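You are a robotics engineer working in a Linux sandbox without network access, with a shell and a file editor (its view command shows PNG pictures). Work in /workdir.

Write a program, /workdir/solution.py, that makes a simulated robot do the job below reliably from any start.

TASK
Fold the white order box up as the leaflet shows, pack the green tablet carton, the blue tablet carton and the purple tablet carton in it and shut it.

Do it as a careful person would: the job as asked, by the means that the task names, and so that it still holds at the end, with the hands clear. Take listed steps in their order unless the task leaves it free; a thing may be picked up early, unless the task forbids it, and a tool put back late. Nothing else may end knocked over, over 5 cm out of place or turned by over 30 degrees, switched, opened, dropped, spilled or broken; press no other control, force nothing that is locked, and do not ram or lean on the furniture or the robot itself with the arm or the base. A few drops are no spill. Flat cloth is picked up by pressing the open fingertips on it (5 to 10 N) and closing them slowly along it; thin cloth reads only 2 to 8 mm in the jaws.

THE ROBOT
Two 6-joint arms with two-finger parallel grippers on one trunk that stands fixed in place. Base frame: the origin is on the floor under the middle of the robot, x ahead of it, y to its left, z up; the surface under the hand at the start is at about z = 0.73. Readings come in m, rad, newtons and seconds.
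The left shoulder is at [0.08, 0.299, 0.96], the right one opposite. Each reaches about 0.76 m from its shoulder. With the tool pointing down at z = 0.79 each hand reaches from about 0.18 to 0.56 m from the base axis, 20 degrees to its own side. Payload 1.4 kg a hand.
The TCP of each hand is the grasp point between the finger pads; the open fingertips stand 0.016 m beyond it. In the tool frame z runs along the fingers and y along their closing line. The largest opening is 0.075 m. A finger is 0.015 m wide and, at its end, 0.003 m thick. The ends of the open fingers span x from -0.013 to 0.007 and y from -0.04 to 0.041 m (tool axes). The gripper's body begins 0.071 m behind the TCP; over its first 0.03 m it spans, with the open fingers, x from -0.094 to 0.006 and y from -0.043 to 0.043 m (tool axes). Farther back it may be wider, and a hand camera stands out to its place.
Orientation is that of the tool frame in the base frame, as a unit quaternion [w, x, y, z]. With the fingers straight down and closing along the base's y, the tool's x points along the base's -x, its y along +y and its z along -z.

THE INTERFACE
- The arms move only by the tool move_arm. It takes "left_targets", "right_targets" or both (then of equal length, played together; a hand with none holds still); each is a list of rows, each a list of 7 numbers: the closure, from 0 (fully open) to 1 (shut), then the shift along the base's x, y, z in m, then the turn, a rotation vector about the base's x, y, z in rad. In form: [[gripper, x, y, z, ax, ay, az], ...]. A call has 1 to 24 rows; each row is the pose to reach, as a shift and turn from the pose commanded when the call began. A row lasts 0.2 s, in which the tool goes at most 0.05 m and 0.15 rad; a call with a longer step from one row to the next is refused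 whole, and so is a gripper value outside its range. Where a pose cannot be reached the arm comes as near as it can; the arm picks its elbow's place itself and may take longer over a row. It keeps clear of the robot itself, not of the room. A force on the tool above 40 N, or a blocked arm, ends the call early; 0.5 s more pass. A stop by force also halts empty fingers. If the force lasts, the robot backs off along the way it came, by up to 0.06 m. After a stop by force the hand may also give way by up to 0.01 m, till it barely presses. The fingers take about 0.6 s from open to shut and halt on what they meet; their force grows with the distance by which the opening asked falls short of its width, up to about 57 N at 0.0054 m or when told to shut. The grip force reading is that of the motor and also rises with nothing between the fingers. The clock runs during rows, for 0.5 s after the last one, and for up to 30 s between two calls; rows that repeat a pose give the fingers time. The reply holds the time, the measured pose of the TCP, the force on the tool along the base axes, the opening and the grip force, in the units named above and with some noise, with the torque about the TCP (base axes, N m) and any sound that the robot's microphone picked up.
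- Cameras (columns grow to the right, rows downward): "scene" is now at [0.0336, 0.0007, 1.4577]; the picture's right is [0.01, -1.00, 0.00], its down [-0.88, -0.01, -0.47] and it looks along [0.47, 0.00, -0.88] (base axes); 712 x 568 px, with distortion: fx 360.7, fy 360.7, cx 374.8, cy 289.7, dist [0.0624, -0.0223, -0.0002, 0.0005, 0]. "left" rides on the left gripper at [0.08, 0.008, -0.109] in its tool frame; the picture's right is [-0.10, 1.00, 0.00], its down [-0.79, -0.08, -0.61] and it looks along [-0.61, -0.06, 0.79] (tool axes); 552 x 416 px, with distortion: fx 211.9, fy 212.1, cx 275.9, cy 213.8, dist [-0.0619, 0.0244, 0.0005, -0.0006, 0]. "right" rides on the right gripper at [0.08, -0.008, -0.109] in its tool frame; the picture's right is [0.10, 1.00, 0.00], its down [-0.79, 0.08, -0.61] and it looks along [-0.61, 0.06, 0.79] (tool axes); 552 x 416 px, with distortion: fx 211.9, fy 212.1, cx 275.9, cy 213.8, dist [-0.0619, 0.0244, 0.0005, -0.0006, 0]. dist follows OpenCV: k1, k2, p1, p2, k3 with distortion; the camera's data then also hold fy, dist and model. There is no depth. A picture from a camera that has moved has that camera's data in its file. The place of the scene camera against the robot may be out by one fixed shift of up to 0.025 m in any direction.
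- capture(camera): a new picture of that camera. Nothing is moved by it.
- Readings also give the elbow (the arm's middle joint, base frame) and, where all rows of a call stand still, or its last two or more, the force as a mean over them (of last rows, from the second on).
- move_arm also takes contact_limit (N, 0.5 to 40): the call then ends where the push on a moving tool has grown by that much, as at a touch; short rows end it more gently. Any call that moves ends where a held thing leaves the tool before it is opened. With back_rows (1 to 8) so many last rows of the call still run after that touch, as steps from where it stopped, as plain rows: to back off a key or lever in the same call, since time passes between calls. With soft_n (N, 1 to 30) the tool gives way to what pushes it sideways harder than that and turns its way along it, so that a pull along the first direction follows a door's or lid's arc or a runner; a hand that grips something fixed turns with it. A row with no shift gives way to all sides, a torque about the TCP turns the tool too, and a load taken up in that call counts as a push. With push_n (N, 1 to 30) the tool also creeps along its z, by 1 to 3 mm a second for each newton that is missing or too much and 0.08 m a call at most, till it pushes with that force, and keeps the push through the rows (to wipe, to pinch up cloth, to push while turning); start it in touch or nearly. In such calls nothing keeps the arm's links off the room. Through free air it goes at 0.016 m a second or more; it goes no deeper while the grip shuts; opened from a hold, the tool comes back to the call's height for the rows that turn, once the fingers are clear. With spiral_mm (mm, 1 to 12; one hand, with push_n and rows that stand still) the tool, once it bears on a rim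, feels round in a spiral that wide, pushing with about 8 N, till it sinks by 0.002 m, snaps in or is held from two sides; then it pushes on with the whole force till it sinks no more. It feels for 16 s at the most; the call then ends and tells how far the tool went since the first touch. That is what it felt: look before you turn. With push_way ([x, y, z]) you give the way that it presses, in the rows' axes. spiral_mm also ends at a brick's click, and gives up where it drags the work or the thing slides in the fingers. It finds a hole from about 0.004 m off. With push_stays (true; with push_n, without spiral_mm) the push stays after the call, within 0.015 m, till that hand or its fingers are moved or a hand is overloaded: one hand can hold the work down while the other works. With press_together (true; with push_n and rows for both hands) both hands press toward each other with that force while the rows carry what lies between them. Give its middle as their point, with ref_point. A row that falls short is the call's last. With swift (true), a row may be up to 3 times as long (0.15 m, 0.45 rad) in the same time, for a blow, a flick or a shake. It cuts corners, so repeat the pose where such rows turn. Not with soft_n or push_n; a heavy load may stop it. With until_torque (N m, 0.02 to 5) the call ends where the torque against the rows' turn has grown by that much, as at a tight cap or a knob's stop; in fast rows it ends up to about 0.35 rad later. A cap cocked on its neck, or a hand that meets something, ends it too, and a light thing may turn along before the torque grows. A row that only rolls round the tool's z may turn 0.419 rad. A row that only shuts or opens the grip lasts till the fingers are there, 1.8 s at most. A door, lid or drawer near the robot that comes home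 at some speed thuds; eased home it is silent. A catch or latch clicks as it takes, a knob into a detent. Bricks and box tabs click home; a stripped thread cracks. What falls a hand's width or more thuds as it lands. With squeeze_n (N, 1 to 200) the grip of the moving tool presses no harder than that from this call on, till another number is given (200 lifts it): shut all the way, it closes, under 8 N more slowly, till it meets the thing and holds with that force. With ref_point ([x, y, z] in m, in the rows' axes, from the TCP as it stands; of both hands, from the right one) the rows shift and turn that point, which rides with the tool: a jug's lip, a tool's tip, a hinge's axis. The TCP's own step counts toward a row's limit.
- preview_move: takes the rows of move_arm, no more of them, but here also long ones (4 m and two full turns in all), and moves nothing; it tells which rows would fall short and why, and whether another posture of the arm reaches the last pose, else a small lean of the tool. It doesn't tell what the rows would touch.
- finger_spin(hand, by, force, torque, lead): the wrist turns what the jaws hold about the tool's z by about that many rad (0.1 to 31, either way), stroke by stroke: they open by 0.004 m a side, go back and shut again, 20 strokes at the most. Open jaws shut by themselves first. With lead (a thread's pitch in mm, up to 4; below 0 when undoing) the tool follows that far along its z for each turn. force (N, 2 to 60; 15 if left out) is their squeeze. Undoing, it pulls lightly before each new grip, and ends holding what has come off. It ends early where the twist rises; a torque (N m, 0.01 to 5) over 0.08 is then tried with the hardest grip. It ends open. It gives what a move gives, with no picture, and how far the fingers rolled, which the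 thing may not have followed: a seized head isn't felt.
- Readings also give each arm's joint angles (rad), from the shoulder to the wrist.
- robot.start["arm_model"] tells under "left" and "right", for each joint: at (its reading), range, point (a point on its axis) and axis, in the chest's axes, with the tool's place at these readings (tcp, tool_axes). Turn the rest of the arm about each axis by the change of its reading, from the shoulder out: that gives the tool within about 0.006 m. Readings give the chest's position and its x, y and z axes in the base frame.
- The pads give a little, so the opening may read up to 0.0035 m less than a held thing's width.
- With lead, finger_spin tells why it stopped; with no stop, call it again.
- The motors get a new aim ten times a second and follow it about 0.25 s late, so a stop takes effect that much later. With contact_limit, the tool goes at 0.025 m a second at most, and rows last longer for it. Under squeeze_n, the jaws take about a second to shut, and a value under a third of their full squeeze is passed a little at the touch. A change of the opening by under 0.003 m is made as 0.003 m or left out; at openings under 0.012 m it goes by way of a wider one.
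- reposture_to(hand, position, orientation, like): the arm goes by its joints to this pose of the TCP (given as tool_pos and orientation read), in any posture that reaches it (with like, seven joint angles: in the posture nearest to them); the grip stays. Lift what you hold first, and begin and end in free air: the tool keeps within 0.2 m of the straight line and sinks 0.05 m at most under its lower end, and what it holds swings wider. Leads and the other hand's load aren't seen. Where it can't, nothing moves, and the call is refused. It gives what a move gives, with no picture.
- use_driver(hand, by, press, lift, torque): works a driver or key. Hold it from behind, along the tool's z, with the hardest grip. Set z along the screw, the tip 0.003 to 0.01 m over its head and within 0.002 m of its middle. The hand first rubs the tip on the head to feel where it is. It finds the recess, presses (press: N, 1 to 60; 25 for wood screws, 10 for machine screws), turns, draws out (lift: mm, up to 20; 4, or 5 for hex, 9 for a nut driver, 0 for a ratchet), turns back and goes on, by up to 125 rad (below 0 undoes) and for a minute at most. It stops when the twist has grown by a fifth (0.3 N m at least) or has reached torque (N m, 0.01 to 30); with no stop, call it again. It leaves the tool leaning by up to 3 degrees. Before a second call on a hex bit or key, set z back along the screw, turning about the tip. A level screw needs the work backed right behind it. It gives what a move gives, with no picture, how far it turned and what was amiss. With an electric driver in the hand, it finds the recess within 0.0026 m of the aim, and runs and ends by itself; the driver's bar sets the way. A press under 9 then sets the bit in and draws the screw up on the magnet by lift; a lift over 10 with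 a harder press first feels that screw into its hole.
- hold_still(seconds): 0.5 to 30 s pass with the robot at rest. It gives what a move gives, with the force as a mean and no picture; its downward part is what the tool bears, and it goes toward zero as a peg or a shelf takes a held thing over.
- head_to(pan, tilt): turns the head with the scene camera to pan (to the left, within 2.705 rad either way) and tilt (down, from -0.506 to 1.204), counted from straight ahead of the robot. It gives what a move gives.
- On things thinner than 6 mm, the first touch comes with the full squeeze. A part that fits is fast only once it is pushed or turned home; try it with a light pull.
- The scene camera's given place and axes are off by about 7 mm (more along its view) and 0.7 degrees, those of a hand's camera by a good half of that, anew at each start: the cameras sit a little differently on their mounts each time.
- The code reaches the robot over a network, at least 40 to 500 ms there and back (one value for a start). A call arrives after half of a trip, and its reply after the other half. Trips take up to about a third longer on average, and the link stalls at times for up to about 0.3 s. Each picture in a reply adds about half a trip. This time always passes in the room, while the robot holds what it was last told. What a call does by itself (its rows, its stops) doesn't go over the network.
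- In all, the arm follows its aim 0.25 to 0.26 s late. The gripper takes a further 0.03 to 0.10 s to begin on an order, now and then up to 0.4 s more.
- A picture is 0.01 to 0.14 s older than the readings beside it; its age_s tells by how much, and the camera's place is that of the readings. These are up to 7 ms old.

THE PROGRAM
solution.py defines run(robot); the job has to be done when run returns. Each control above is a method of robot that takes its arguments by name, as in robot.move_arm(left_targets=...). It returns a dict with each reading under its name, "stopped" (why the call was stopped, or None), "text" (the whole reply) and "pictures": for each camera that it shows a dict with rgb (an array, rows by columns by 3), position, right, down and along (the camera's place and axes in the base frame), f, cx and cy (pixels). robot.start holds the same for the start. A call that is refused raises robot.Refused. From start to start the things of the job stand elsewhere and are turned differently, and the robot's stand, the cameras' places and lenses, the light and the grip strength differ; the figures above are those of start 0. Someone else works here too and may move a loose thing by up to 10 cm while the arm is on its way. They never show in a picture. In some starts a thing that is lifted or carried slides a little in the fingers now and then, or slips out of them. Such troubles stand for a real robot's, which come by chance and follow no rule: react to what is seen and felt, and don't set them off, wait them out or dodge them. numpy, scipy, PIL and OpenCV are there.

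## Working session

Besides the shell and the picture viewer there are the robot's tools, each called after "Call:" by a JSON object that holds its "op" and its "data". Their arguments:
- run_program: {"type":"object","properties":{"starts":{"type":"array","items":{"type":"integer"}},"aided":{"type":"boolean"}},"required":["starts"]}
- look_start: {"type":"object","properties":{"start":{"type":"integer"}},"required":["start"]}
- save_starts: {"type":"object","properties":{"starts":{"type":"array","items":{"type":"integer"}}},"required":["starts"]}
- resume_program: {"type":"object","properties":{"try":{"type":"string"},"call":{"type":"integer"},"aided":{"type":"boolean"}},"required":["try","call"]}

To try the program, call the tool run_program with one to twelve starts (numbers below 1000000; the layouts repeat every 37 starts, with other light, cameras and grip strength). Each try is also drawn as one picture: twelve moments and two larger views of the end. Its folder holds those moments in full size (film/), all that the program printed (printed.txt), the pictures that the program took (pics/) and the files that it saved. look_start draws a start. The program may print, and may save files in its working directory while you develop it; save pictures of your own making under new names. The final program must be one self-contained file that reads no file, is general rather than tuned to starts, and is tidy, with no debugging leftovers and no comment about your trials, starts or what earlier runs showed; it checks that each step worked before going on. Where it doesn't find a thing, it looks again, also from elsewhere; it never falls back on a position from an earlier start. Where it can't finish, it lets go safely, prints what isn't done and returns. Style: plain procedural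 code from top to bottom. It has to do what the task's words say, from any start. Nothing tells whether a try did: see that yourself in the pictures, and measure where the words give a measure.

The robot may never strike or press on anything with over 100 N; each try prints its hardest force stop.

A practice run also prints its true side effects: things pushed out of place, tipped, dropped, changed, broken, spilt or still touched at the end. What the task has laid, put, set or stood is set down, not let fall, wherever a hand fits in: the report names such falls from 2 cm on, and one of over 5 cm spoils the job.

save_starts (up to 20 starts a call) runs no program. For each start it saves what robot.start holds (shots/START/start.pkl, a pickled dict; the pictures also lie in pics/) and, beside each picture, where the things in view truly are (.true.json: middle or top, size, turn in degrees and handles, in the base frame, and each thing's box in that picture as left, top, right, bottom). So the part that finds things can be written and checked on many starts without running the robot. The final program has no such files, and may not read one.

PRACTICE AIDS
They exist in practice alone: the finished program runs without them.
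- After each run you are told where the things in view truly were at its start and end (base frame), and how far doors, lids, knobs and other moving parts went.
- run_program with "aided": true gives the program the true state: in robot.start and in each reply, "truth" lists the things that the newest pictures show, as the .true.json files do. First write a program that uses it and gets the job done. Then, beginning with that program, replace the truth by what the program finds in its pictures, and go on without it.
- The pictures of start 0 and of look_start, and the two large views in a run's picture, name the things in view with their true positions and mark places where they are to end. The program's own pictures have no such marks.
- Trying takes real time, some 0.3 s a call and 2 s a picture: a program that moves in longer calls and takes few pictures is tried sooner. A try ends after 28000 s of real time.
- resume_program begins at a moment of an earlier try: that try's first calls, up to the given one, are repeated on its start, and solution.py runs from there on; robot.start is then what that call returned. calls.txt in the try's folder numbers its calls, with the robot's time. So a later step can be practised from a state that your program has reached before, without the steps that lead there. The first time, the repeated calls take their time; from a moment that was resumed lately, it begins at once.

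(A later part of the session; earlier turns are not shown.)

```bash
cd /workdir && cat c1.py
```

```text
"""Fold the white order box, pack the three tablet cartons in it and shut it."""
from types import SimpleNamespace

import cv2
import numpy as np
from scipy.spatial.transform import Rotation

S = SimpleNamespace()          # everything that the program knows at the moment
HANDS = ('left', 'right')
TABLE = 0.73
UP = np.array([0, 0, 1.0])


class Stuck(Exception):
    """The job can't go on; the text says what isn't done."""


class Halted(Exception):
    """A move ended before its last waypoint."""


def sind(a):
    return np.sin(np.radians(a))


def cosd(a):
    return np.cos(np.radians(a))


def dot(a, b):
    return (a * b).sum(-1)


def turn(vector):
    return Rotation.from_rotvec(vector).as_matrix()


def turn_vector(R):
    return Rotation.from_matrix(R).as_rotvec()


def about(axis, degrees):
    return turn(np.multiply.outer(np.radians(degrees), axis))


def wrap(degrees):
    return (degrees + 180) % 360 - 180


def other(hand):
    return HANDS[1 - HANDS.index(hand)]


# ---------------------------------------------------------------- the arms

SHOULDER = {'left': np.array([0.06, 0.3, 0.96]), 'right': np.array([0.06, -0.3, 0.96])}
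UPPER_ARM, FOREARM, ELBOW_BEND, HAND_LINK = 0.264, np.hypot(0.06, 0.245), np.arctan2(0.06, 0.245), 0.074
WRIST = np.array([0.044, 0, 0.1662])       # from the wrist to the TCP, tool axes
TIP = np.array([0, 0, 0.016])
DOWN = np.diag([-1.0, 1, -1])
JOINT_LOW = np.array([-2.5, -1.536, 0.3, -1.536, -1.536, -2.06])
JOINT_HIGH = np.array([2.5, 2.06, 3.05, 1.536, 1.536, 2.06])
JOINT_STIFFNESS = np.array([80, 80, 80, 10, 10, 10.0])
OPEN = 75.0                                # jaw openings are in mm


def joints_for(hand, p, R):
    """The six joint angles that put the TCP at p, R (any number of poses at once)."""
    z = R[..., 2]
    wrist = p - R @ WRIST - SHOULDER[hand]
    swing = np.arctan2(wrist[..., 1], wrist[..., 0])
    out = np.stack([np.cos(swing), np.sin(swing), 0 * swing], -1)
    pitch = np.arctan2(dot(z, out), z[..., 2]) % (2 * np.pi)
    axis = np.cos(pitch)[..., None] * out - np.sin(pitch)[..., None] * UP
    far = dot(wrist, out) - 0.02 - HAND_LINK * np.sin(pitch)
    high = wrist[..., 2] - HAND_LINK * np.cos(pitch)
    bend = np.arccos(np.clip((far ** 2 + high ** 2 - UPPER_ARM ** 2 - FOREARM ** 2) / (2 * UPPER_ARM * FOREARM), -1, 1))
    lift = np.arctan2(far, high) - np.arctan2(FOREARM * np.sin(bend), UPPER_ARM + FOREARM * np.cos(bend))
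    elbow = bend + ELBOW_BEND
    sideways = -np.arcsin(np.clip(dot(z, np.cross(UP, out)), -1, 1))
    roll = np.arctan2(dot(R[..., 0], np.cross(z, axis)), dot(R[..., 0], axis))
    return np.stack([swing, lift, elbow, pitch - lift - elbow, sideways, roll], -1)


def pose_for(hand, q):
    """The TCP's position, axes and Jacobian at the joint angles q."""
    out = np.array([np.cos(q[0]), np.sin(q[0]), 0])
    side = np.cross(UP, out)
    pitch = q[1] + q[2] + q[3]
    upper, fore, link, axis = (np.sin(a) * out + np.cos(a) * UP
                               for a in (q[1], q[1] + q[2] - ELBOW_BEND, pitch, pitch + np.pi / 2))
    z = np.cos(q[4]) * link - np.sin(q[4]) * side
    x = np.cos(q[5]) * axis + np.sin(q[5]) * np.cross(z, axis)
    R = np.stack([x, np.cross(z, x), z], 1)
    points = np.cumsum([SHOULDER[hand], 0.02 * out, UPPER_ARM * upper, FOREARM * fore, HAND_LINK * link, 0 * out], 0)
    p = points[5] + R @ WRIST
    axes = np.array([UP, side, side, side, axis, z])
    return p, R, np.vstack([np.cross(axes, p - points).T, axes.T])


def joint_margin(q):
    return np.minimum((q - JOINT_LOW) * [1, 1, 0.25, 1, 1, 1], JOINT_HIGH - q).min(-1)


def spheres(hand, p, R, opening):
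    """Centres and radii of spheres that cover the fingers (the first six), the hand and the forearm."""
    y = opening / 2000
    own = [(x, s * (y + dy), z, r) for x, dy, z, r in
           ((-0.001, 0.002, 0.009, 0.008), (-0.012, 0.005, -0.015, 0.016), (-0.028, 0.004, -0.05, 0.028)) for s in (1, -1)]
    own += [(x, s * 0.02, -0.09, 0.032) for x in (-0.068, -0.02) for s in (1, -1)]
    own = np.array(own + [(-0.044, 0, -0.125, 0.036), (-0.044, 0, -0.166, 0.04), (0.085, 0, -0.118, 0.032), (0.035, 0, -0.115, 0.022)])
    centres = p[..., None, :] + np.einsum('...ij,kj->...ki', R, own[:, :3])
    q = joints_for(hand, p, R)
    out = np.stack([np.cos(q[..., 0]), np.sin(q[..., 0]), 0 * q[..., 0]], -1)
    pitch = q[..., 1:4].sum(-1)
    link, axis, fore = (np.sin(a)[..., None] * out + np.cos(a)[..., None] * UP
                        for a in (pitch, pitch + np.pi / 2, q[..., 1] + q[..., 2] - ELBOW_BEND))
    wrist = centres[..., 11, :]
    arm = [wrist - 0.04 * axis] + [wrist - HAND_LINK * link - back * fore for back in (0, 0.06, 0.12, 0.18)]
    return np.concatenate([centres, np.stack(arm, -2)], -2), np.r_[own[:, 3], 0.038, 0.042, 0.04, 0.04, 0.04]


def gap(first, second):
    (a, ra), (b, rb) = first, second
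    return (np.linalg.norm(a[..., :, None, :] - b[..., None, :, :], axis=-1) - ra[:, None] - rb).min((-1, -2))


def read_pose(hand):
    R = Rotation.from_quat(np.roll(S.reply[hand + '_orientation'], -1)).as_matrix()
    return np.array(S.reply[hand + '_tool_pos']), R


def read_joints(hand):
    return joints_for(hand, *read_pose(hand))


def joint_error(hand):
    """How far the joints truly are from their readings, as far as the pictures have told."""
    return S.mean[ARM[hand]].reshape(2, 6).sum(0)


def pose(hand):
    return pose_for(hand, read_joints(hand) + joint_error(hand))[:2]


def opening(hand):
    return S.reply[hand + '_grip_width'] * 1000


def waypoint(point, R, jaws, force=(0, 0, 0), at=TIP):
    """The tool's point `at` is to be at `point` and to push with `force` there."""
    lever = R @ at
    return SimpleNamespace(p=point - lever, R=R, jaws=jaws, load=np.r_[force, np.cross(lever, force)])


def changed(w, **new):
    return SimpleNamespace(**{**vars(w), **new})


def forget_aim(hand):
    S.sent[hand] = read_pose(hand)
    S.last_q[hand] = read_joints(hand)
    p, R = pose(hand)
    S.aim[hand] = changed(S.aim[hand], p=p, R=R, load=np.zeros(6))


def steps_between(a, b, count):
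    swing = turn_vector(b.R @ a.R.T)
    return [changed(b, p=a.p + (b.p - a.p) * k, R=turn(swing * k) @ a.R, load=a.load + (b.load - a.load) * k)
            for k in np.arange(1, count + 1) / count]


def step_count(a, b, step, swing, push=np.inf):
    load = np.linalg.norm((b.load - a.load) * [1, 1, 0.6, 10, 10, 10])
    return 1 + int(max(np.linalg.norm(b.p - a.p) / step, np.linalg.norm(turn_vector(b.R @ a.R.T)) / swing, load / push))


def command_for(hand, w):
    """The pose to ask for so that the soft joints bring the tool to w and push as w says."""
    q = joints_for(hand, w.p, w.R) - joint_error(hand)
    S.heading[hand] = np.clip(S.heading[hand] + (q - S.last_q[hand]) / 0.001, -1, 1)
    S.last_q[hand] = q
    sag, friction = S.lag[hand].T
    q = q + sag + friction * S.heading[hand] + pose_for(hand, q)[2].T @ w.load / JOINT_STIFFNESS
    p, R = pose_for(hand, np.clip(q, JOINT_LOW + 0.005, JOINT_HIGH - 0.005))[:2]
    return changed(w, p=p, R=R, aim=w)


def learn_lag(hand, before):
    """After a free move: update each joint's sag and friction from how far it stayed behind."""
    q, asked = read_joints(hand), joints_for(hand, *S.sent[hand])
    for j, heading in enumerate(S.heading[hand]):
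        P = S.lag_cov[hand][j] = S.lag_cov[hand][j] + np.diag([0.0015, 0.001]) ** 2
        if abs(heading) > 0.99 and ((q[j] - before[j]) * heading > 0.002 or (S.last_q[hand][j] - q[j]) * heading > 0):
            H = np.array([1, heading])
            gain = P @ H / (H @ P @ H + 0.002 ** 2)
            S.lag[hand][j] = np.clip(S.lag[hand][j] + gain * (asked[j] - q[j] - H @ S.lag[hand][j]), [-0.025, 0], [0.025, 0.035])
            S.lag_cov[hand][j] = P - np.outer(gain, H @ P)


def move(paths, step=0.025, swing=0.1, free=False, **options):
    """Lead the hands through their waypoints together."""
    before = {hand: read_joints(hand) for hand in paths}
    aim = {hand: S.aim[hand] for hand in paths}
    sent = {hand: changed(aim[hand], p=S.sent[hand][0], R=S.sent[hand][1]) for hand in paths}
    rows = {hand: [] for hand in paths}
    for targets in zip(*paths.values()):
        count = max(step_count(aim[hand], w, step, swing, 4) for hand, w in zip(paths, targets))
        for steps in zip(*(steps_between(aim[hand], w, count) for hand, w in zip(paths, targets))):
            asked = {hand: command_for(hand, w) for hand, w in zip(paths, steps)}
            parts = max(step_count(sent[hand], asked[hand], 0.048, 0.145) for hand in paths)
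            for hand in paths:
                rows[hand] += steps_between(sent[hand], asked[hand], parts)
            sent = asked
        aim = dict(zip(paths, targets))
    for first in range(0, max(map(len, rows.values())), 24):
        call = {hand + '_targets': [np.r_[np.clip(1 - w.jaws / OPEN, 0, 1), w.p - S.sent[hand][0],
                                          turn_vector(w.R @ S.sent[hand][1].T)].tolist()
                                    for w in rows[hand][first:first + 24]] for hand in paths}
        S.reply = S.robot.move_arm(**call, **options)
        for hand in paths:
            last = rows[hand][first:first + 24][-1]
            S.sent[hand], S.aim[hand] = (last.p, last.R), last.aim
        short = [hand for hand in HANDS if S.reply['stopped'] or hand + ' hand out of reach' in S.reply['text']]
        for hand in short:
            forget_aim(hand)
        if S.reply['stopped'] or short and not free:
            raise Halted(S.reply['stopped'] or 'out of reach')
    for hand in paths:
        if free and hand not in short and read_joints(hand)[2] > 0.8:
            learn_lag(hand, before[hand])


def go(hand, *path, **options):
    move({hand: path}, **options)


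def wait(seconds=0.5):
    S.reply = S.robot.hold_still(seconds=seconds)


def settle(hand, tolerance=0.0015):
    """Take out what the joints' friction left of the last free move."""
    for _ in range(2):
        if np.linalg.norm(pose(hand)[0] - S.aim[hand].p) > tolerance:
            S.last_q[hand] = read_joints(hand)
            go(hand, S.aim[hand], free=True)


def raised(w, height, **new):
    return changed(w, p=w.p + height * UP, load=np.zeros(6), **new)
```

```bash
cd /workdir && cat c2.py
```

```text
# ---------------------------------------------------------------- the box's shape

def mirrored(outline):
    return [(-x, y) for x, y in outline[::-1]]


def symmetric(half):
    return half + mirrored(half)


CARD = 0.003
SIDE = [(86.5, -53.3), (127.2, -53.3), (127.2, 53.3), (86.5, 53.3)]
FRONT_EAR = [(88.7, -53.3), (88.7, -105.5), (115, -105.5), (125, -86), (125, -53.3)]
BACK_EAR = [(125.2, 53.3), (125.2, 79), (115, 99.3), (88.9, 99.3), (88.9, 53.3)]
WING = [(82, 101), (88, 102.7), (94, 106.3), (101, 113.7), (108.5, 125), (115, 139), (115, 179.3), (82, 192.3)]
SLOT = [(29.4, -52), (29.4, -48), (65, -48), (65, -52)]
SLOTS = [SLOT, mirrored(SLOT)]
# Each panel on the flat blank (mm; x to the box's right, y toward the lid):
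# what it hangs on, a point of its crease, the way from the crease into it, and its outline.
PANELS = {
    'floor': (None, (0, 0), (0, 1), symmetric([(86.5, -56.5), (86.5, 56.5)])),
    'right side': ('floor', (86.5, 0), (1, 0), SIDE),
    'left side': ('floor', (-86.5, 0), (-1, 0), mirrored(SIDE)),
    'right front ear': ('right side', (107, -53.3), (0, -1), FRONT_EAR),
    'left front ear': ('left side', (-107, -53.3), (0, -1), mirrored(FRONT_EAR)),
    'right back ear': ('right side', (107, 53.3), (0, 1), BACK_EAR),
    'left back ear': ('left side', (-107, 53.3), (0, 1), mirrored(BACK_EAR)),
    'front wall': ('floor', (0, -56.5), (0, -1), symmetric([(86.5, -97.6), (86.5, -56.5)])),
    'wall top': ('front wall', (0, -97.6), (0, -1), symmetric([(83.3, -104.4), (83.3, -97.6)])),
    'inner wall': ('wall top', (0, -104.4), (0, -1), symmetric(
        [(29.5, -142.2), (31, -145.3), (63.5, -145.3), (65, -142.2), (80.5, -142.2), (83.2, -104.4)])),
    'back wall': ('floor', (0, 56.5), (0, 1), symmetric([(86.5, 56.5), (86.5, 96.5), (82, 97.6)])),
    'lid': ('back wall', (0, 97.6), (0, 1), symmetric([(82, 97.6), (82, 199), (76.5, 200.6)])),
    'right lid wing': ('lid', (82, 159), (1, 0), WING),
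    'left lid wing': ('lid', (-82, 159), (-1, 0), mirrored(WING)),
    'lid flap': ('lid', (0, 200.6), (0, 1), symmetric([(76.5, 200.6), (65.5, 233.3)])),
}
NAMES = list(PANELS)

# One Kalman filter holds the box (x, y, turn and the 14 fold angles), the error of the scene camera
# and, for each arm, the lasting and the momentary errors of its joints.
BOX, SCENE = slice(0, 17), slice(17, 23)
ARM = {'left': slice(23, 35), 'right': slice(35, 47)}
FOLD = {name: 2 + i for i, name in enumerate(NAMES) if i}


def angle(name):
    return S.mean[FOLD[name]]


def expect(index, value, spread):
    """Replace what the filter holds at index by a new guess."""
    index = np.arange(len(S.mean))[index].reshape(-1)
    S.mean[index] = value
    S.cov[index, :] = S.cov[:, index] = 0
    S.cov[index, index] = np.square(spread)


def loosen(shift, degrees):
    """The box may have slid by about so much."""
    S.cov[:3, :3] += np.diag([shift, shift, degrees]) ** 2


def panel_frames(box):
    """For each panel, the turn and the shift that take the flat blank to where it is."""
    R, t = [about(UP, box[2])], [np.array([box[0], box[1], TABLE + CARD / 2])]
    for fold, (parent, crease, (x, y), _) in zip(box[3:], list(PANELS.values())[1:]):
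        j, crease = NAMES.index(parent), np.array([*crease, 0]) / 1000
        K = np.array([[0, 0, -x], [0, 0, -y], [x, y, 0]])
        F = np.eye(3) + sind(fold) * K + (1 - cosd(fold)) * K @ K
        R.append(R[j] @ F)
        t.append(t[j] + R[j] @ (crease - F @ crease))
    return np.array(R), np.array(t)


def panel_corners(box):
    return [np.c_[np.array(panel[3]) / 1000, np.zeros(len(panel[3]))] @ R.T + t
            for panel, R, t in zip(PANELS.values(), *panel_frames(box))]


def cut_edge_points():
    """Points along all cut edges of the blank: panel number, x, y and the outward direction."""
    points = []
    for k, panel in enumerate(PANELS.values()):
        others = [np.float32(PANELS[name][3]) for name in NAMES if name != NAMES[k]]
        for outline in [panel[3]] + (SLOTS if k == 0 else []):
            for a, b in zip(np.array(outline, float), np.roll(outline, -1, 0)):
                length = np.linalg.norm(b - a)
                out = (b - a)[::-1] * [1, -1] / length
                count = int(length / 4 + 0.5)
                for p in a + np.outer((np.arange(count) + 0.5) / count, b - a):
                    if all(cv2.pointPolygonTest(o, tuple(p + 0.7 * out), False) <= 0 for o in others):
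                        points.append((k, *p / 1000, *out))
    return np.array(points)


EDGE = cut_edge_points()
OWNER = EDGE[:, 0].astype(int)


def inside(outline, p):
    a = np.array(outline) / 1000
    b = np.roll(a, -1, 0)
    x, y = p[:, :1], p[:, 1:2]
    crossing = a[:, 0] + (y - a[:, 1]) * (b[:, 0] - a[:, 0]) / (b[:, 1] - a[:, 1] + 1e-12)
    return (((a[:, 1] > y) != (b[:, 1] > y)) & (x < crossing)).sum(1) % 2 == 1


def ray_hits(eye, points, R, t):
    """For each panel, where the rays from the eye to the points meet it: 1 at the point, inf if missed."""
    hits = np.full((len(R), len(points)), np.inf)
    for k, panel in enumerate(PANELS.values()):
        start, way = (eye - t[k]) @ R[k], (points - eye) @ R[k]
        share = (np.sign(start[2]) * CARD / 2 - start[2]) / (way[:, 2] + 1e-12)
        p = start + share[:, None] * way
        met = (share > 0) & inside(panel[3], p)
        if k == 0:
            met &= ~inside(SLOTS[0], p) & ~inside(SLOTS[1], p)
        hits[k, met] = share[met]
    return hits


# ---------------------------------------------------------------- pictures

def project(view, points):
    d = (points - view.at) @ view.R
    x, y = np.moveaxis(d[..., :2] / np.maximum(d[..., 2:], 1e-3), -1, 0)
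    k1, k2, p1, p2, k3 = view.dist
    r = np.minimum(x * x + y * y, 3)
    s = 1 + r * (k1 + r * (k2 + r * k3))
    uv = np.stack([x * s + 2 * p1 * x * y + p2 * (r + 2 * x * x), y * s + p1 * (r + 2 * y * y) + 2 * p2 * x * y], -1)
    return uv * view.focal + view.middle


def sample(image, uv):
    flat = np.clip(uv.reshape(-1, uv.shape[-2], 2), -9999, 9999).astype(np.float32)
    return cv2.remap(image, flat[..., 0], flat[..., 1], cv2.INTER_LINEAR).reshape(uv.shape[:-1] + image.shape[2:])


def nudged(view, nudge):
    R = turn(nudge[3:])
    return changed(view, at=view.pivot + nudge[:3] + R @ (view.at - view.pivot), R=R @ view.R, pivot=view.pivot + nudge[:3])


def develop(picture):
    """A picture as brightness, warmth of colour and a mask of what the dark robot doesn't hide."""
    u, _, v = np.linalg.svd(np.array([picture['right'], picture['down'], picture['along']], float).T)
    rgb = cv2.GaussianBlur(picture['rgb'].astype(np.float32), (0, 0), 0.7) + 6
    light = np.log(rgb.mean(2))
    dark = cv2.morphologyEx(np.uint8(light < np.percentile(light, 90) - 0.95), cv2.MORPH_OPEN, np.ones((5, 5)))
    at = np.array(picture['position'], float)
    return SimpleNamespace(at=at, pivot=at, R=u @ v, dist=picture['dist'], focal=np.array([picture['f'], picture['fy']]),
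                           middle=np.array([picture['cx'], picture['cy']]), rgb=rgb, light=light,
                           warm=np.log(rgb[..., 0] / rgb[..., 2]), seen=1 - np.float32(cv2.dilate(dark, np.ones((7, 7)))))


# The outline of a fingertip as its hand's camera sees it: a point (mm; y from the pad outward)
# and a direction out of the finger, in tool axes.
FINGERTIP = np.array([(x, 0.3, z, 0, -1, 0) for x, z in ((4, 16), (1, 16), (-2, 16), (-4.5, 16), (-7.5, 14), (-10, 11.5))]
                     + [(7, y, z, 0, 1, 0.3) for y, z in ((2.8, 13), (3.4, 10), (4.1, 6), (4.8, 2), (5.6, -3), (6.6, -8))]
                     + [(6.6, 1.7, 15.4, 0.8, 0, 0.6)] * 3) / 1000
MOUNT_SHIFTS = np.stack(np.meshgrid(*[np.arange(-9, 9.1, 0.6) / 1000] * 3), -1).reshape(-1, 3)


def mount_shift(hand, view, p, R):
    """Where the camera truly sits on the hand (read at p, R), from where its pictures show the open fingertips."""
    if opening(hand) > OPEN - 0.5 and S.mount_looks[hand] < 8:
        tips = np.vstack([(FINGERTIP + [0, OPEN / 2000, 0, 0, 0, 0]) * [1, s, 1, 1, s, 1] for s in (1, -1)])
        outside, within = (sample(view.light, project(view, (tips[:, :3] + s * tips[:, 3:] - MOUNT_SHIFTS[:, None]) @ R.T + p))
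                           for s in (0.9, -0.9))
        S.mount_score[hand] += np.clip(outside - within, -1, 1).sum(1)
        S.mount_looks[hand] += 1
    score = S.mount_score[hand] / max(S.mount_looks[hand], 1) - dot(MOUNT_SHIFTS, MOUNT_SHIFTS) / 0.015 ** 2
    weight = np.exp((score - score.max()) * 2)
    return weight @ MOUNT_SHIFTS / weight.sum()


def picture(camera):
    """A new picture, placed as well as is known, and how the filter's state moves that camera."""
    wait()
    view = develop(S.robot.capture(camera=camera)['pictures'][camera])
    link = np.zeros((23, len(S.mean)))
    link[:17, BOX] = np.eye(17)
    if camera == 'scene':
        link[17:, SCENE] = np.eye(6)
        return changed(nudged(view, S.mean[SCENE]), link=link, camera=camera)
    p, R = read_pose(camera)
    mount_at, mount_R = S.mount.setdefault(camera, ((view.at - p) @ R, R.T @ view.R))
    R = view.R @ mount_R.T
    p = view.at - R @ mount_at
    mount_at = mount_at + mount_shift(camera, view, p, R)
    expect(slice(ARM[camera].start + 6, ARM[camera].stop), 0, np.radians([0.15, 0.15, 0.2, 0.35, 0.35, 0.3]))
    p, R, J = pose_for(camera, joints_for(camera, p, R) + joint_error(camera))
    link[17:, ARM[camera]] = np.hstack([J, J])
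    return changed(view, at=p + R @ mount_at, pivot=p, R=R @ mount_R, link=link, camera=camera)


def visible(view, points):
    d = (points - view.at) @ view.R
    return (np.hypot(d[..., 0], d[..., 1]) < 1.7 * d[..., 2]) & (sample(view.seen, project(view, points)) > 0.99)


def ground_grid(centre, reach, step):
    x, y = np.meshgrid(*[c + np.arange(-round(reach / step), round(reach / step) + 1) * step for c in centre[:2]], indexing='ij')
    return np.stack([x, y, np.full_like(x, TABLE)], -1)


def add_whiteness(view, box):
    """Rate each pixel from 0 (as warm as the table, or dark) to 1 (as neutral as the card)."""
    ground = ground_grid(box, 0.26, 0.008).reshape(-1, 3)
    ground = ground[visible(view, ground) & (np.hypot(*(ground[:, :2] - box[:2]).T) < 0.26)]
    if len(ground) < 50:
        view.white = 0 * view.light
        return
    warm, light = (sample(image, project(view, ground)) for image in (view.warm, view.light))
    bright = light > np.percentile(light, 90) - 0.5
    table = np.percentile(warm[bright], 93)
    for _ in range(3):
        table = np.median(warm[bright & (warm > table - 0.09)])
    card = bright & (warm < table - 0.13) & (warm > table - 0.42)
    card = np.median(warm[card]) if card.sum() > 20 else table - 0.25
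    lit = np.clip((view.light - np.percentile(light, 80) + 1.1) / 0.5, 0, 1)
    view.white = np.float32(np.clip((table - view.warm) / (table - card), 0, 1) * lit)
    view.levels = table, card


def edge_places(box, face):
    R, t = panel_frames(box)
    return np.einsum('nij,nj->ni', R[OWNER], np.c_[EDGE[:, 1:3], face * CARD / 2]) + t[OWNER]


def contour(view, box):
    """The cut edges as the view would show them: pixel, direction across and how much each counts."""
    R, t = panel_frames(box)
    face = np.sign(dot(view.at - t, R[:, :, 2]))[OWNER]
    points = edge_places(box, face)
    normal = R[OWNER, :, 2]
    out = np.einsum('nij,nj->ni', R[OWNER, :, :2], EDGE[:, 3:])
    uv = project(view, points)
    along = project(view, points + 0.001 * np.cross(normal, out)) - uv
    size = np.linalg.norm(along, axis=1)
    across = along[:, ::-1] * [1, -1] / (size[:, None] + 1e-9)
    spread = dot(project(view, points + 0.001 * out) - uv, across)
    across *= np.sign(spread)[:, None]
    beside = points + out * (0.0015 / np.maximum(abs(spread), 0.3))[:, None]
    hits = ray_hits(view.at, np.vstack([points, beside]), R, t)
    hits[np.tile(OWNER, 2), np.arange(2 * len(points))] = np.inf
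    before, behind = hits.min(0).reshape(2, -1)
    cut_shows = dot(project(view, points - (face * CARD)[:, None] * normal) - uv, across) > 0.8
    weight = ((before > 0.985) & visible(view, points)) * np.minimum(size * 4, 3) / 3
    return SimpleNamespace(uv=uv, across=across, face=face, weight=weight, plain=np.isinf(behind) | cut_shows)


def edge_strength(view, edges, reach, span):
    """How much the picture looks like each edge at each offset across it."""
    offsets = np.arange(-reach - span, reach + span + 0.01, 0.5)
    lines = edges.uv[:, None] + offsets[:, None] * edges.across[:, None]
    m = int(2 * span)
    kernel = np.r_[np.ones(m), 0, -np.ones(m)][None] / m
    white, light = (cv2.filter2D(sample(image, lines), -1, kernel)[:, m:-m] for image in (view.white, view.light))
    clear = cv2.erode(np.float32(sample(view.seen, lines) > 0.99), np.ones((1, 2 * m + 1)))[:, m:-m]
    shade = np.where(edges.plain, 0.5, 1)[:, None] * np.minimum(abs(light) * 4, 0.6)
    return offsets[m:-m], np.maximum(white, shade) * clear


def agreement(view, box, reach=1):
    """For each edge point, its weight and how well the picture bears it out."""
    edges = contour(view, box)
    return edges.weight, np.minimum(edge_strength(view, edges, reach, 1.5)[1].max(1), 0.5) * 2


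def fit(view, guess, prior, reaches):
    """Pull the box and the camera (17 + 6 numbers) from the guess onto the edges in the picture."""
    start = np.r_[S.mean[BOX], np.zeros(6)]
    state = np.r_[guess, np.zeros(23 - len(guess))]
    probes = np.r_[1e-4, 1e-4, np.full(15, 0.05), np.full(3, 1e-4), np.full(3, 5e-4)]
    for reach in reaches:
        edges = contour(nudged(view, state[17:]), state[BOX])
        offsets, strength = edge_strength(view, edges, reach, max(1.5, reach // 5))
        J = np.stack([dot(project(nudged(view, s[17:]), edge_places(s[BOX], edges.face)) - edges.uv, edges.across)
                      for s in state + np.diag(probes)], 1) / probes
        change = np.zeros(23)
        for width in np.maximum(reach * np.array([0.7, 0.5, 0.35, 0.25]), 0.8):
            vote = np.maximum(strength - 0.12, 0) ** 2 * np.exp(-0.5 * ((offsets - (J @ change)[:, None]) / width) ** 2)
            total = vote.sum(1)
            weighted = J.T * edges.weight * total / (total + 0.15) / (width ** 2 + 1) / 3
            information = weighted @ J
            pull = np.linalg.solve(np.eye(23) + information @ prior,
                                   weighted @ (vote @ offsets / (total + 1e-9) + J @ (state - start)))
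            change = start + prior @ pull - state
        state = state + change
    weight, match = agreement(nudged(view, state[17:]), state[BOX])
    return SimpleNamespace(state=state, pull=pull, information=information, quality=weight @ match / (weight.sum() + 10),
                           score=weight @ (match - 0.4))


def search(view, reach, turns):
    """The pose near the expected one at which the box's outline best covers the white in the picture."""
    step, box = 0.004, S.mean[BOX]
    ground = ground_grid(box, reach + 0.28, step)
    white = np.float32((2 * sample(view.white, project(view, ground)) - 1) * visible(view, ground))
    best = (-np.inf, box)
    for degrees in turns:
        turned = box + degrees * np.eye(17)[2]
        shape = np.zeros((141, 141), np.uint8)
        for corners in panel_corners(turned):
            shadow = view.at + (corners - view.at) * (view.at[2] - TABLE) / np.maximum(view.at[2] - corners[:, 2:], 0.02)
            cv2.fillPoly(shape, [np.int32(((shadow[:, 1::-1] - box[1::-1]) / step + 70) * 16)], 1, shift=4)
        rim = np.ones((7, 7))
        pattern = 2.0 * shape - cv2.dilate(shape, rim) - 0.7 * cv2.erode(shape, rim)
        scores = cv2.matchTemplate(white, np.float32(pattern), cv2.TM_CCORR)
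        shift = np.array(np.unravel_index(scores.argmax(), scores.shape)) - (len(scores) - 1) / 2
        if scores.max() > best[0]:
            best = (scores.max(), turned + np.r_[shift * step, np.zeros(15)])
    return best[1]


def scan(view, box, direction, values):
    """The box with the fold (a direction in its state) set to the value that the picture bears out best."""
    base = box - direction * (box @ (direction > 0))
    scores = []
    for value in values:
        weight, match = agreement(view, base + direction * value, 2)
        scores.append(weight @ (match - 0.4))
    return base + direction * values[np.argmax(scores)]


def believe(view, result):
    """Take a fit into the filter; gives the view with its camera put right."""
    spread = S.cov @ view.link.T
    S.mean = S.mean + spread @ result.pull
    S.cov = S.cov - spread @ np.linalg.solve(np.eye(23) + result.information @ view.link @ spread, result.information) @ spread.T
    S.cov = (S.cov + S.cov.T) / 2
    if view.camera != 'scene':
        p, R = pose(view.camera)
        S.aim[view.camera] = changed(S.aim[view.camera], p=p, R=R)
    return nudged(view, result.state[17:])


def fold_direction(name):
    direction = np.zeros(17)
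    if name == 'hem':
        direction[[FOLD['wall top'], FOLD['inner wall']]] = 0.6, 0.4
    else:
        direction[FOLD[name]] = 1
    return direction


def look(camera, unsure=None, reach=0.03, turns=range(-12, 13, 3)):
    """Update the box from a new picture; `unsure` names folds with the range in which each may lie.

    Gives the view, or None if the box isn't seen near where it was expected.
    """
    view = picture(camera)
    add_whiteness(view, S.mean[BOX])
    loosen(0.0005, 0.2)
    S.cov[3:17, 3:17] += np.diag(S.mean[3:17] > 3) * 0.7 ** 2
    prior = view.link @ S.cov @ view.link.T
    results = [fit(view, guess, prior, (12, 8, 4, 3, 2)) for guess in (S.mean[BOX], search(view, reach, turns))]
    result = max(results, key=lambda r: r.score)
    for name, (low, high) in (unsure or {}).items():
        direction = fold_direction(name)
        box = scan(nudged(view, result.state[17:]), result.state[BOX], direction, np.arange(low, high + 1, 3))
        for index in np.flatnonzero(direction):
            expect(index, box[index], 10)
        result = fit(view, np.r_[box, result.state[17:]], view.link @ S.cov @ view.link.T, (6, 4, 3, 2))
    S.quality = result.quality
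    return believe(view, result) if result.quality > 0.5 else None


def wake(robot):
    S.robot, S.reply = robot, robot.start
    S.mean, S.cov = np.zeros(47), np.zeros((47, 47))
    expect(SCENE, 0, [0.012] * 3 + [0.009] * 3)
    S.sent, S.aim, S.last_q, S.heading, S.lag, S.lag_cov, S.mount, S.mount_score, S.mount_looks = ({} for _ in range(9))
    for hand in HANDS:
        # The joints may be off by degrees, but in such a way that the TCP is off by millimetres only.
        J = pose_for(hand, joints_for(hand, SHOULDER[hand] * [6, 0.4, 0.85], DOWN))[2][:3]
        information = np.diag(np.radians([1, 2.5, 2.5, 2.5, 1.8, 3.5]) ** -2) + J.T @ J / 0.005 ** 2
        lasting = slice(ARM[hand].start, ARM[hand].start + 6)
        S.cov[lasting, lasting] = np.linalg.inv(information)
        S.aim[hand] = waypoint(UP, DOWN, min(opening(hand), OPEN))
        forget_aim(hand)
        S.heading[hand] = np.zeros(6)
        S.lag[hand] = np.array([[0, friction] for friction in (0.004, 0.02, 0.014, 0.018, 0.012, 0.012)])
        S.lag_cov[hand] = np.array([np.diag([0.004, 0.005]) ** 2] * 6)
        S.mount_score[hand], S.mount_looks[hand] = np.zeros(len(MOUNT_SHIFTS)), 0
```

```bash
cd /workdir && cat c3.py
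```

```text
# ---------------------------------------------------------------- getting about

REST = {hand: waypoint(np.array([0.27, 0.38 * s, 0.91]), about(UP, 15 * s) @ DOWN, OPEN) for hand, s in zip(HANDS, (1, -1))}


def travel(hand, goal, clear=0.83):
    """Bring a free hand to the goal: up until the fingertips are at the height `clear`, across and down."""
    def lifted(w):
        w = raised(w, max(0, clear - (w.p + w.R @ TIP)[2]))
        nearer = w.p + np.outer(np.arange(0, 0.3, 0.02), (SHOULDER[hand] - w.p) * [1, 1, 0])
        q = joints_for(hand, nearer, w.R[None])
        return np.clip(q[np.argmax(np.minimum(joint_margin(q), 0.1))], JOINT_LOW + 0.06, JOINT_HIGH - 0.06)

    start, end = lifted(S.aim[hand]), lifted(goal)
    path = []
    for share in np.linspace(0, 1, 2 + int(abs(end - start).max() / 0.13)):
        p, R = pose_for(hand, start + (end - start) * share)[:2]
        path.append(changed(raised(goal, 0), p=p, R=R, jaws=goal.jaws if share else S.aim[hand].jaws))
    go(hand, *path, goal, step=0.04, swing=0.14, free=True, squeeze_n=200)


def rest(hand):
    if np.linalg.norm(S.aim[hand].p - REST[hand].p) > 0.03:
        travel(hand, REST[hand])


def let_go(hand):
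    """After a halt: open the jaws where they are and draw the hand back along its fingers."""
    for _ in range(3):
        try:
            forget_aim(hand)
            here = changed(S.aim[hand], jaws=min(opening(hand) + 25, OPEN) if opening(hand) > 2 else 0)
            go(hand, here, here, changed(here, p=here.p + 0.015 * UP - 0.035 * here.R[:, 2]), squeeze_n=200)
            return
        except Halted:
            pass


def on_box(box, x, y, z):
    """The point that lies x, y mm from the middle of the box's floor and z mm over the table."""
    return np.array([box[0], box[1], TABLE]) + about(UP, box[2]) @ np.array([x, y, z]) / 1000


def tool_axes(z, x):
    x = x - z * (x @ z)
    x = x / np.linalg.norm(x)
    return np.stack([x, np.cross(z, x), z], 1)


def crease_frame(box, crease, way, facing, lean=0):
    """A vertical plane across a crease: its origin, the way outward, and the way to the hand's camera.

    With a lean, the fingers point that many degrees toward the camera's side.
    """
    out = about(UP, box[2]) @ np.array([*way, 0])
    along = facing * np.cross(UP, out)
    return SimpleNamespace(origin=on_box(box, *crease, 0), out=out, along=along, down=sind(lean) * along - cosd(lean) * UP)


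def straddle(frame, r, z, tilt, jaws, finger=0, force=(0, 0), bears=None, squeeze=0):
    """The jaws across a crease, with one fingertip (1 outer, -1 inner) r mm outward and z mm over the table.

    A positive tilt leans the hand inward. The force (outward, up) acts on that fingertip, or at `bears`
    between the two; the jaws are told to shut by `squeeze` mm more than they can.
    """
    R = tool_axes(sind(tilt) * frame.out + cosd(tilt) * frame.down, frame.along)
    half = R[:, 1] * np.sign(R[:, 1] @ frame.out) * jaws / 2000
    middle = frame.origin + (r * frame.out + z * UP) / 1000 - finger * half
    lever = (finger if bears is None else bears) * half
    return waypoint(middle + lever, R, jaws - squeeze, force[0] * frame.out + force[1] * UP, TIP + lever @ R)


def fingertip(hand, frame, finger):
    """Where one fingertip is in a crease's plane (mm outward, mm up)."""
    p, R = pose(hand)
    tip = p + R @ TIP + finger * R[:, 1] * np.sign(R[:, 1] @ frame.out) * opening(hand) / 2000 - frame.origin
    return np.array([tip @ frame.out, tip[2]]) * 1000


def tilt_now(hand, frame):
    return np.degrees(np.arcsin(pose(hand)[1][:, 2] @ frame.out))


# ---------------------------------------------------------------- folding a flap with one hand

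# crease, way outward, width (mm), the angle to fold it to, and the angle that it has to keep
FLAPS = {
    'right side': ((86.5, 0), (1, 0), 40.7, 150, 66),
    'left side': ((-86.5, 0), (-1, 0), 40.7, 150, 66),
    'hem': ((0, -101), (0, -1), 41.2, 158, 55),
    'right lid wing': ((82, 159), (1, 0), 33, 180, 84),
    'left lid wing': ((-82, 159), (-1, 0), 33, 180, 84),
    'lid flap': ((0, 200.6), (0, 1), 32.7, 180, 84),
}
PRESS = 17.0


def flap_angle(name):
    return angle('wall top') + angle('inner wall') if name == 'hem' else angle(name)


def flap_frame(box, name, facing):
    (x, y), way = FLAPS[name][:2]
    return crease_frame(box, (x + 18 * facing * (name == 'hem'), y), way, facing)


def over_flap(box, name, facing):
    return straddle(flap_frame(box, name, facing), 10, 62, 0, OPEN)


def pinch_flap(hand, name, facing):
    """One stroke: the inner finger holds the card down while the outer one takes the flap's edge up."""
    width, final = FLAPS[name][2:4]
    frame = flap_frame(S.mean[BOX], name, facing)
    start = max(flap_angle(name), 0)
    flat = width * sind(start) < 8
    inner = -min(69 - width * cosd(start), width + 9, 36 if name == 'hem' else 99)
    level = -2.5 if flat else 0
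    go(hand, straddle(frame, inner, 11, level, OPEN, -1), free=True, squeeze_n=200)
    settle(hand)
    go(hand, straddle(frame, inner, 3, level, OPEN, -1),
       straddle(frame, inner, 3, level, OPEN, -1, (0, -PRESS), 0.1 if flat else -1), step=0.005)
    inner, height = fingertip(hand, frame, -1)
    note('down', round(inner, 1), round(height, 1), 'outer', fingertip(hand, frame, 1).round(1), 'tilt', round(tilt_now(hand, frame), 1))
    force = (-4, -PRESS)
    path = []
    if flat:
        level = tilt_now(hand, frame) - 0.3
        span = width * cosd(start) - inner
        path = [straddle(frame, inner, height, level, span, -1, force, -0.5, 7)] * 4
    depth = max(width * sind(start) - 3, 1)
    top = np.clip(np.degrees(np.arcsin(np.clip((width * sind(55) - depth) / -inner, 0, 1))), 28, 40)
    for i, tilt in enumerate(np.linspace(level, top, 7)[1:]):
        reach = -inner - (0.6 * i if flat else 0)
        lead = np.degrees(np.arcsin(min(1, (depth + reach * sind(tilt)) / width)))
        span = width * cosd(lead) + reach * cosd(tilt)
        path.append(straddle(frame, -reach, height, tilt, span, -1, force, squeeze=7 if flat else 3))
    go(hand, *path, swing=0.14, squeeze_n=22 if flat else 12)
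    note('tilted', name, 'top', round(top), 'lead', round(lead), round(opening(hand)), round(span), fingertip(hand, frame, -1).round(1))
    if lead > 50:
        over = min(final, 158)
        flush = -inner * cosd(top) + 1.5
        last = (1.5 + 1.5 * cosd(over) - inner * sind(over)) / sind(over - top)
        for jaws, squeeze in ((flush, 16), (last, 28)):
            go(hand, *[straddle(frame, inner, height, top, w, -1, force)
                       for w in np.linspace(opening(hand), jaws, 2 + int(abs(opening(hand) - jaws) / 4))[1:]], squeeze_n=squeeze)
            note('closed', name, round(opening(hand)), round(jaws), fingertip(hand, frame, -1).round(1))
        if final > over:
            last = max(last, 18)
            low = np.degrees(np.arcsin(3 / last))
            go(hand, *[straddle(frame, inner, height, low, last, -1, (0, -PRESS), 0.2)] * 2)
            note('flattened', name, fingertip(hand, frame, -1).round(1), fingertip(hand, frame, 1).round(1))
        for _ in range(getattr(S,'dwell',0)):
            wait(4); note('dwell', name)
        if final > over:
            go(hand, straddle(frame, inner, height, top, last, -1, (0, -PRESS)))
    inner = fingertip(hand, frame, -1)[0]
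    go(hand, *[straddle(frame, inner, height, top, w, -1, (0, -PRESS)) for w in np.linspace(opening(hand), OPEN, 5)[1:]],
       straddle(frame, inner, height, 10, OPEN, -1, (0, -PRESS)), squeeze_n=200)
    inner = fingertip(hand, frame, -1)[0]
    go(hand, straddle(frame, inner, height, 10, OPEN, -1), straddle(frame, inner, 25, 10, OPEN, -1))
    loosen(0.004, 1.5)


def fold_flap(hand, name, facing):
    travel(hand, over_flap(S.mean[BOX], name, facing))
    look(hand)
    for _ in range(8):
        try:
            pinch_flap(hand, name, facing)
        except Halted:
            let_go(hand)
            loosen(0.01, 3)
        go(hand, over_flap(S.mean[BOX], name, facing), free=True)
        look(hand, {name: (0, 105)})
        if flap_angle(name) >= FLAPS[name][4]:
            return


# ---------------------------------------------------------------- moving the box by a wall

WALLS = {'right side': ((86.5, 0), (1, 0)), 'left side': ((-86.5, 0), (-1, 0)), 'front wall': ((0, -53), (0, -1))}


def wall_grip(box, name, facing, z, jaws, r=0):
    return straddle(crease_frame(box, *WALLS[name], facing), r, z, 0, jaws)


def between(box, goal, share):
    return box[:3] + (goal[:3] - box[:3]) * share


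def slide_box(hand, name, facing, goal):
    """Take the box by a standing wall and slide it to the goal (x, y, turn)."""
    lean = 40 * cosd(angle(name)) / 2
    travel(hand, wall_grip(S.mean[BOX], name, facing, 60, OPEN, lean))
    look(hand)
    box = S.mean[BOX].copy()
    go(hand, wall_grip(box, name, facing, 60, 45, lean), wall_grip(box, name, facing, 17, 45, lean), free=True)
    go(hand, wall_grip(box, name, facing, 17, 0), squeeze_n=40)
    wait(1)
    note('gripped', name, opening(hand))
    goal = box[:3] if goal is None else goal
    count = 1 + int(max(abs(goal[2] - box[2]) / 6, np.linalg.norm(goal[:2] - box[:2]) / 0.015))
    go(hand, *[wall_grip(between(box, goal, k / count), name, facing, 18, 0) for k in range(1, count + 1)],
       wall_grip(goal, name, facing, 17, 0))
    go(hand, *[wall_grip(goal, name, facing, 17, 45, lean)] * 3, wall_grip(goal, name, facing, 60, 45, lean),
       wall_grip(goal, name, facing, 60, OPEN, lean), squeeze_n=200)
    expect(slice(0, 3), goal, [0.006, 0.006, 3])
    look(hand)


# ---------------------------------------------------------------- ears and front, with one hand holding the floor down

def hold_path(box, end, side):
    """The way of the holding hand onto the floor at one end (1 back, -1 front); its camera is at that side (1 right)."""
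    frame = crease_frame(box, (15 * side, 0), (0, end), -side * end)
    return [straddle(frame, 45, 60, -35, 0), straddle(frame, 27, 14, -35, 0), straddle(frame, 25, 4, -35, 0),
            straddle(frame, 25, 4, -35, 0, force=(0, -17))]


def hold_down(hand, end, side):
    travel(hand, changed(hold_path(S.mean[BOX], end, side)[0], jaws=OPEN))
    look(hand)
    path = hold_path(S.mean[BOX], end, side)
    go(hand, path[0], path[0], path[1], free=True)
    go(hand, *path[2:], step=0.005)
    loosen(0.002, 0.7)


def lift_off(hand, end, side):
    go(hand, *hold_path(S.mean[BOX], end, side)[2::-1])
    go(hand, raised(S.aim[hand], 0.04))
    loosen(0.003, 1)


def ear_name(end, which):
    return ('right ' if which > 0 else 'left ') + ('back' if end > 0 else 'front') + ' ear'


def ear_pose(box, end, which, fold, z=3, press=0, wide=0):
    """One fingertip is the pivot on the flat card while the other is behind the ear (end: 1 back, which: 1 right)."""
    pivot = np.array([which * 35, end * 83])
    behind = 1.5 + 4 * (fold > 60) + wide
    push = np.array([which * (86.5 - 34 * sind(fold) + behind * cosd(fold)), end * (53.3 + 34 * cosd(fold) + behind * sind(fold))])
    span = np.linalg.norm(push - pivot)
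    way = about(UP, which * end * np.degrees(np.arcsin(6 / span)))[:2, :2] @ (push - pivot) / span
    frame = crease_frame(box, pivot, way, -which * end)
    return straddle(frame, 0, z, 5 if fold < 20 else 3, min(np.sqrt(span ** 2 - 36), OPEN), -1, (0, -press))


def fold_ear(hand, end, which):
    name = ear_name(end, which)
    travel(hand, ear_pose(S.mean[BOX], end, which, 0, 55, wide=25))
    look(hand)
    box = S.mean[BOX]
    go(hand, ear_pose(box, end, which, 0, 55, wide=25), ear_pose(box, end, which, 0, 11, wide=25), free=True)
    go(hand, ear_pose(box, end, which, 0, wide=25), ear_pose(box, end, which, 0, 3, 14, wide=25), step=0.005)
    for fold in (0, 30, 60, 90, 120, 140, 160):
        go(hand, ear_pose(box, end, which, fold - 15, 3, 14), ear_pose(box, end, which, fold, 3, 14), step=0.005, swing=0.06)
        note(fold, name, PANELS[name][0], round(opening(hand)))
    go(hand, *[ear_pose(box, end, which, fold, 3, 14) for fold in (140, 120, 100, 80)], ear_pose(box, end, which, 70),
       ear_pose(box, end, which, 70, 55), ear_pose(box, end, which, 0, 55, wide=25))
    loosen(0.003, 1.5)
    look(hand, {name: (0, 105)})


def front_frame(box, side):
    return crease_frame(box, (12 * side, -56.5), (0, -1), side)


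def raise_pose(box, side, fold, jaws, back=17, pull=0):
    """The jaws round the standing hem, `back` mm from its foot, with the front wall folded by so much."""
    tilt = -20 + 0.55 * fold
    return straddle(front_frame(box, side), 41 * cosd(fold) - back * sind(tilt), 1.5 + 41 * sind(fold) + back * cosd(tilt),
                    tilt, jaws, force=(-pull * sind(fold), pull * cosd(fold)))


def tuck_path(box, side):
    """The outer finger pushes the front wall upright while the inner one rolls the hem down inside it."""
    frame = front_frame(box, side)
    return [straddle(frame, r, z, tilt, jaws, 1, force, bears) for r, z, tilt, jaws, bears, *force in (
        (82, 50, -60, OPEN, 0, 0, 0), (80, 17, -60, 45, 0, 0, 0), (45, 16, -60, 45, -1, -2, 0), (26, 17, -60, 45, -1, -3, 0),
        (14, 20, -60, 45, 0.5, -5, 1), (5, 22, -59, 45, 1, -7, 0), (4.5, 22, -45, 44, 0, -5, -2), (4.5, 22, -30, 39, -1, -2, -6),
        (4.5, 22, -14, 33, -1, -2, -9), (4, 21, 0, 24, -1, -4, -6), (3, 18, 0, 13, 0, -6, -3))]


def follow(hand, path, exact=0):
    """Go through the waypoints one by one, each time adding to the next what the soft arm lacked at the last.

    The first `exact` of them are gone to again while the hand is more than a few millimetres off.
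    """
    offset = np.zeros(3)
    for i, w in enumerate(path):
        for _ in range(3 if i < exact else 1):
            go(hand, changed(w, p=w.p + offset), step=0.012)
            lack = w.p - pose(hand)[0]
            note((lack * 1000).round(), round(opening(hand)), np.round(S.reply[hand+'_contact_force']), tangles())
            offset = np.clip(offset + 0.6 * lack, -0.012, 0.012)
            if np.linalg.norm(lack) < 0.0035:
                break
            S.last_q[hand] = read_joints(hand)


def raise_front(hand, side):
    travel(hand, raise_pose(S.mean[BOX], side, 0, OPEN, 70))
    look(hand)
    box = S.mean[BOX]
    go(hand, raise_pose(box, side, 0, 45, 70), raise_pose(box, side, 0, 45, 20), free=True)
    go(hand, raise_pose(box, side, 0, 0, 20), squeeze_n=40)
    wait(1)
    note('gripped hem', opening(hand))
    follow(hand, [raise_pose(box, side, fold, 0, 20, 4.5) for fold in (20, 45, 65)])
    go(hand, raise_pose(box, side, 30, 0, 20), *[raise_pose(box, side, 30, 45, 20)] * 3, raise_pose(box, side, 30, OPEN, 70), squeeze_n=200)
    go(hand, tuck_path(box, side)[0])
    look(hand, {'front wall': (0, 70)})


def tuck_front(hand, side):
    path = tuck_path(S.mean[BOX], side)
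    go(hand, path[0], changed(path[0], jaws=45), path[1], free=True)
    follow(hand, path[1:], 6)
    mark('rolled')
    last = S.aim[hand]
    go(hand, *[changed(last, jaws=0)] * 4, squeeze_n=40)
    note(round(opening(hand)), tangles())
    mark('pinched')
    go(hand, *[raised(last, 0, jaws=40)] * 3, raised(last, 0.055, jaws=40), raised(last, 0.055, jaws=OPEN), squeeze_n=200)
    note(tangles())




# ---------------------------------------------------------------- the lid, with one hand holding the box down

def weigh_path(box, side, y=-8, z=20):
    """The way of the holding hand over the front wall onto the middle carton."""
    frame = crease_frame(box, (15 * side, y), (0, -1), side)
    return [straddle(frame, back * sind(40), z + back * cosd(40) + up, -40, 0, force=(0, -push))
            for back, up, push in ((70, 12, 0), (2, 8, 0), (0, 0, 0), (0, 0, 13))]


def wing_pose(box, which, fold, jaws, above=0, pull=0):
    """The jaws round a standing wing (1 right), with the back wall folded by so much."""
    frame = crease_frame(box, (which * 81, 56.5 + 104 * cosd(fold) - 21 * sind(fold)), (which, 0), which)
    w = straddle(frame, 0, 104 * sind(fold) + 21 * cosd(fold) - 10 + above, 0, jaws)
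    return waypoint(w.p, w.R, jaws, pull * (cosd(fold) * UP - sind(fold) * frame.along), np.zeros(3))


def on_lid(fold, far, off=0):
    """The point `far` mm along the lid's outside and `off` mm from it, in the plane across the back wall's foot.

    `fold` is the angle of lid and back wall together.
    """
    wall, off = min(fold, 90), off + 1.5
    return np.array([41 * cosd(wall) + far * cosd(fold) + off * sind(fold), 1.5 + 41 * sind(wall) + far * sind(fold) - off * cosd(fold)])


def on_flap(fold, bend, far, off=0):
    way, off = fold + bend, off + 1.5
    return on_lid(fold, 103, -1.5) + [far * cosd(way) + off * sind(way), far * sind(way) - off * cosd(way)]


def lid_frame(box, side):
    return crease_frame(box, (0, 56.5), (0, 1), side)


def against(way, push):
    return -push * sind(way), push * cosd(way)


def scoop_pose(box, side, fold, push=0, off=0, far=72):
    """The open jaws round the lid's ridge, the outer fingertip behind the lid."""
    return straddle(lid_frame(box, side), *on_lid(fold, far, off), np.interp(fold, (45, 90, 120), (-58, -45, -42)), 70, 1,
                    against(fold + np.interp(fold, (60, 100), (0, 25)), push))


def two_tips(box, side, rear, front, force):
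    line = rear - front
    return straddle(lid_frame(box, side), *rear, np.degrees(np.arctan2(line[1], line[0])), np.linalg.norm(line), 1, force, 0)


def ridge_pose(box, side, fold, bend, push, pinch=0, far=62, deep=16):
    """One fingertip pushes behind the lid's ridge and the other on the flap."""
    return two_tips(box, side, on_lid(fold, far), on_flap(fold, bend, deep), np.add(against(fold, push), against(fold + bend, pinch)))


def stop_path(box, side):
    """The way of the holding hand onto the top of the front wall."""
    frame = crease_frame(box, (22 * side, -52), (0, -1), side)
    return [straddle(frame, r, z, -55, 0, force=(0, -push)) for r, z, push in ((30, 75, 0), (0, 53, 0), (0, 46, 0), (0, 46, 16))]
```

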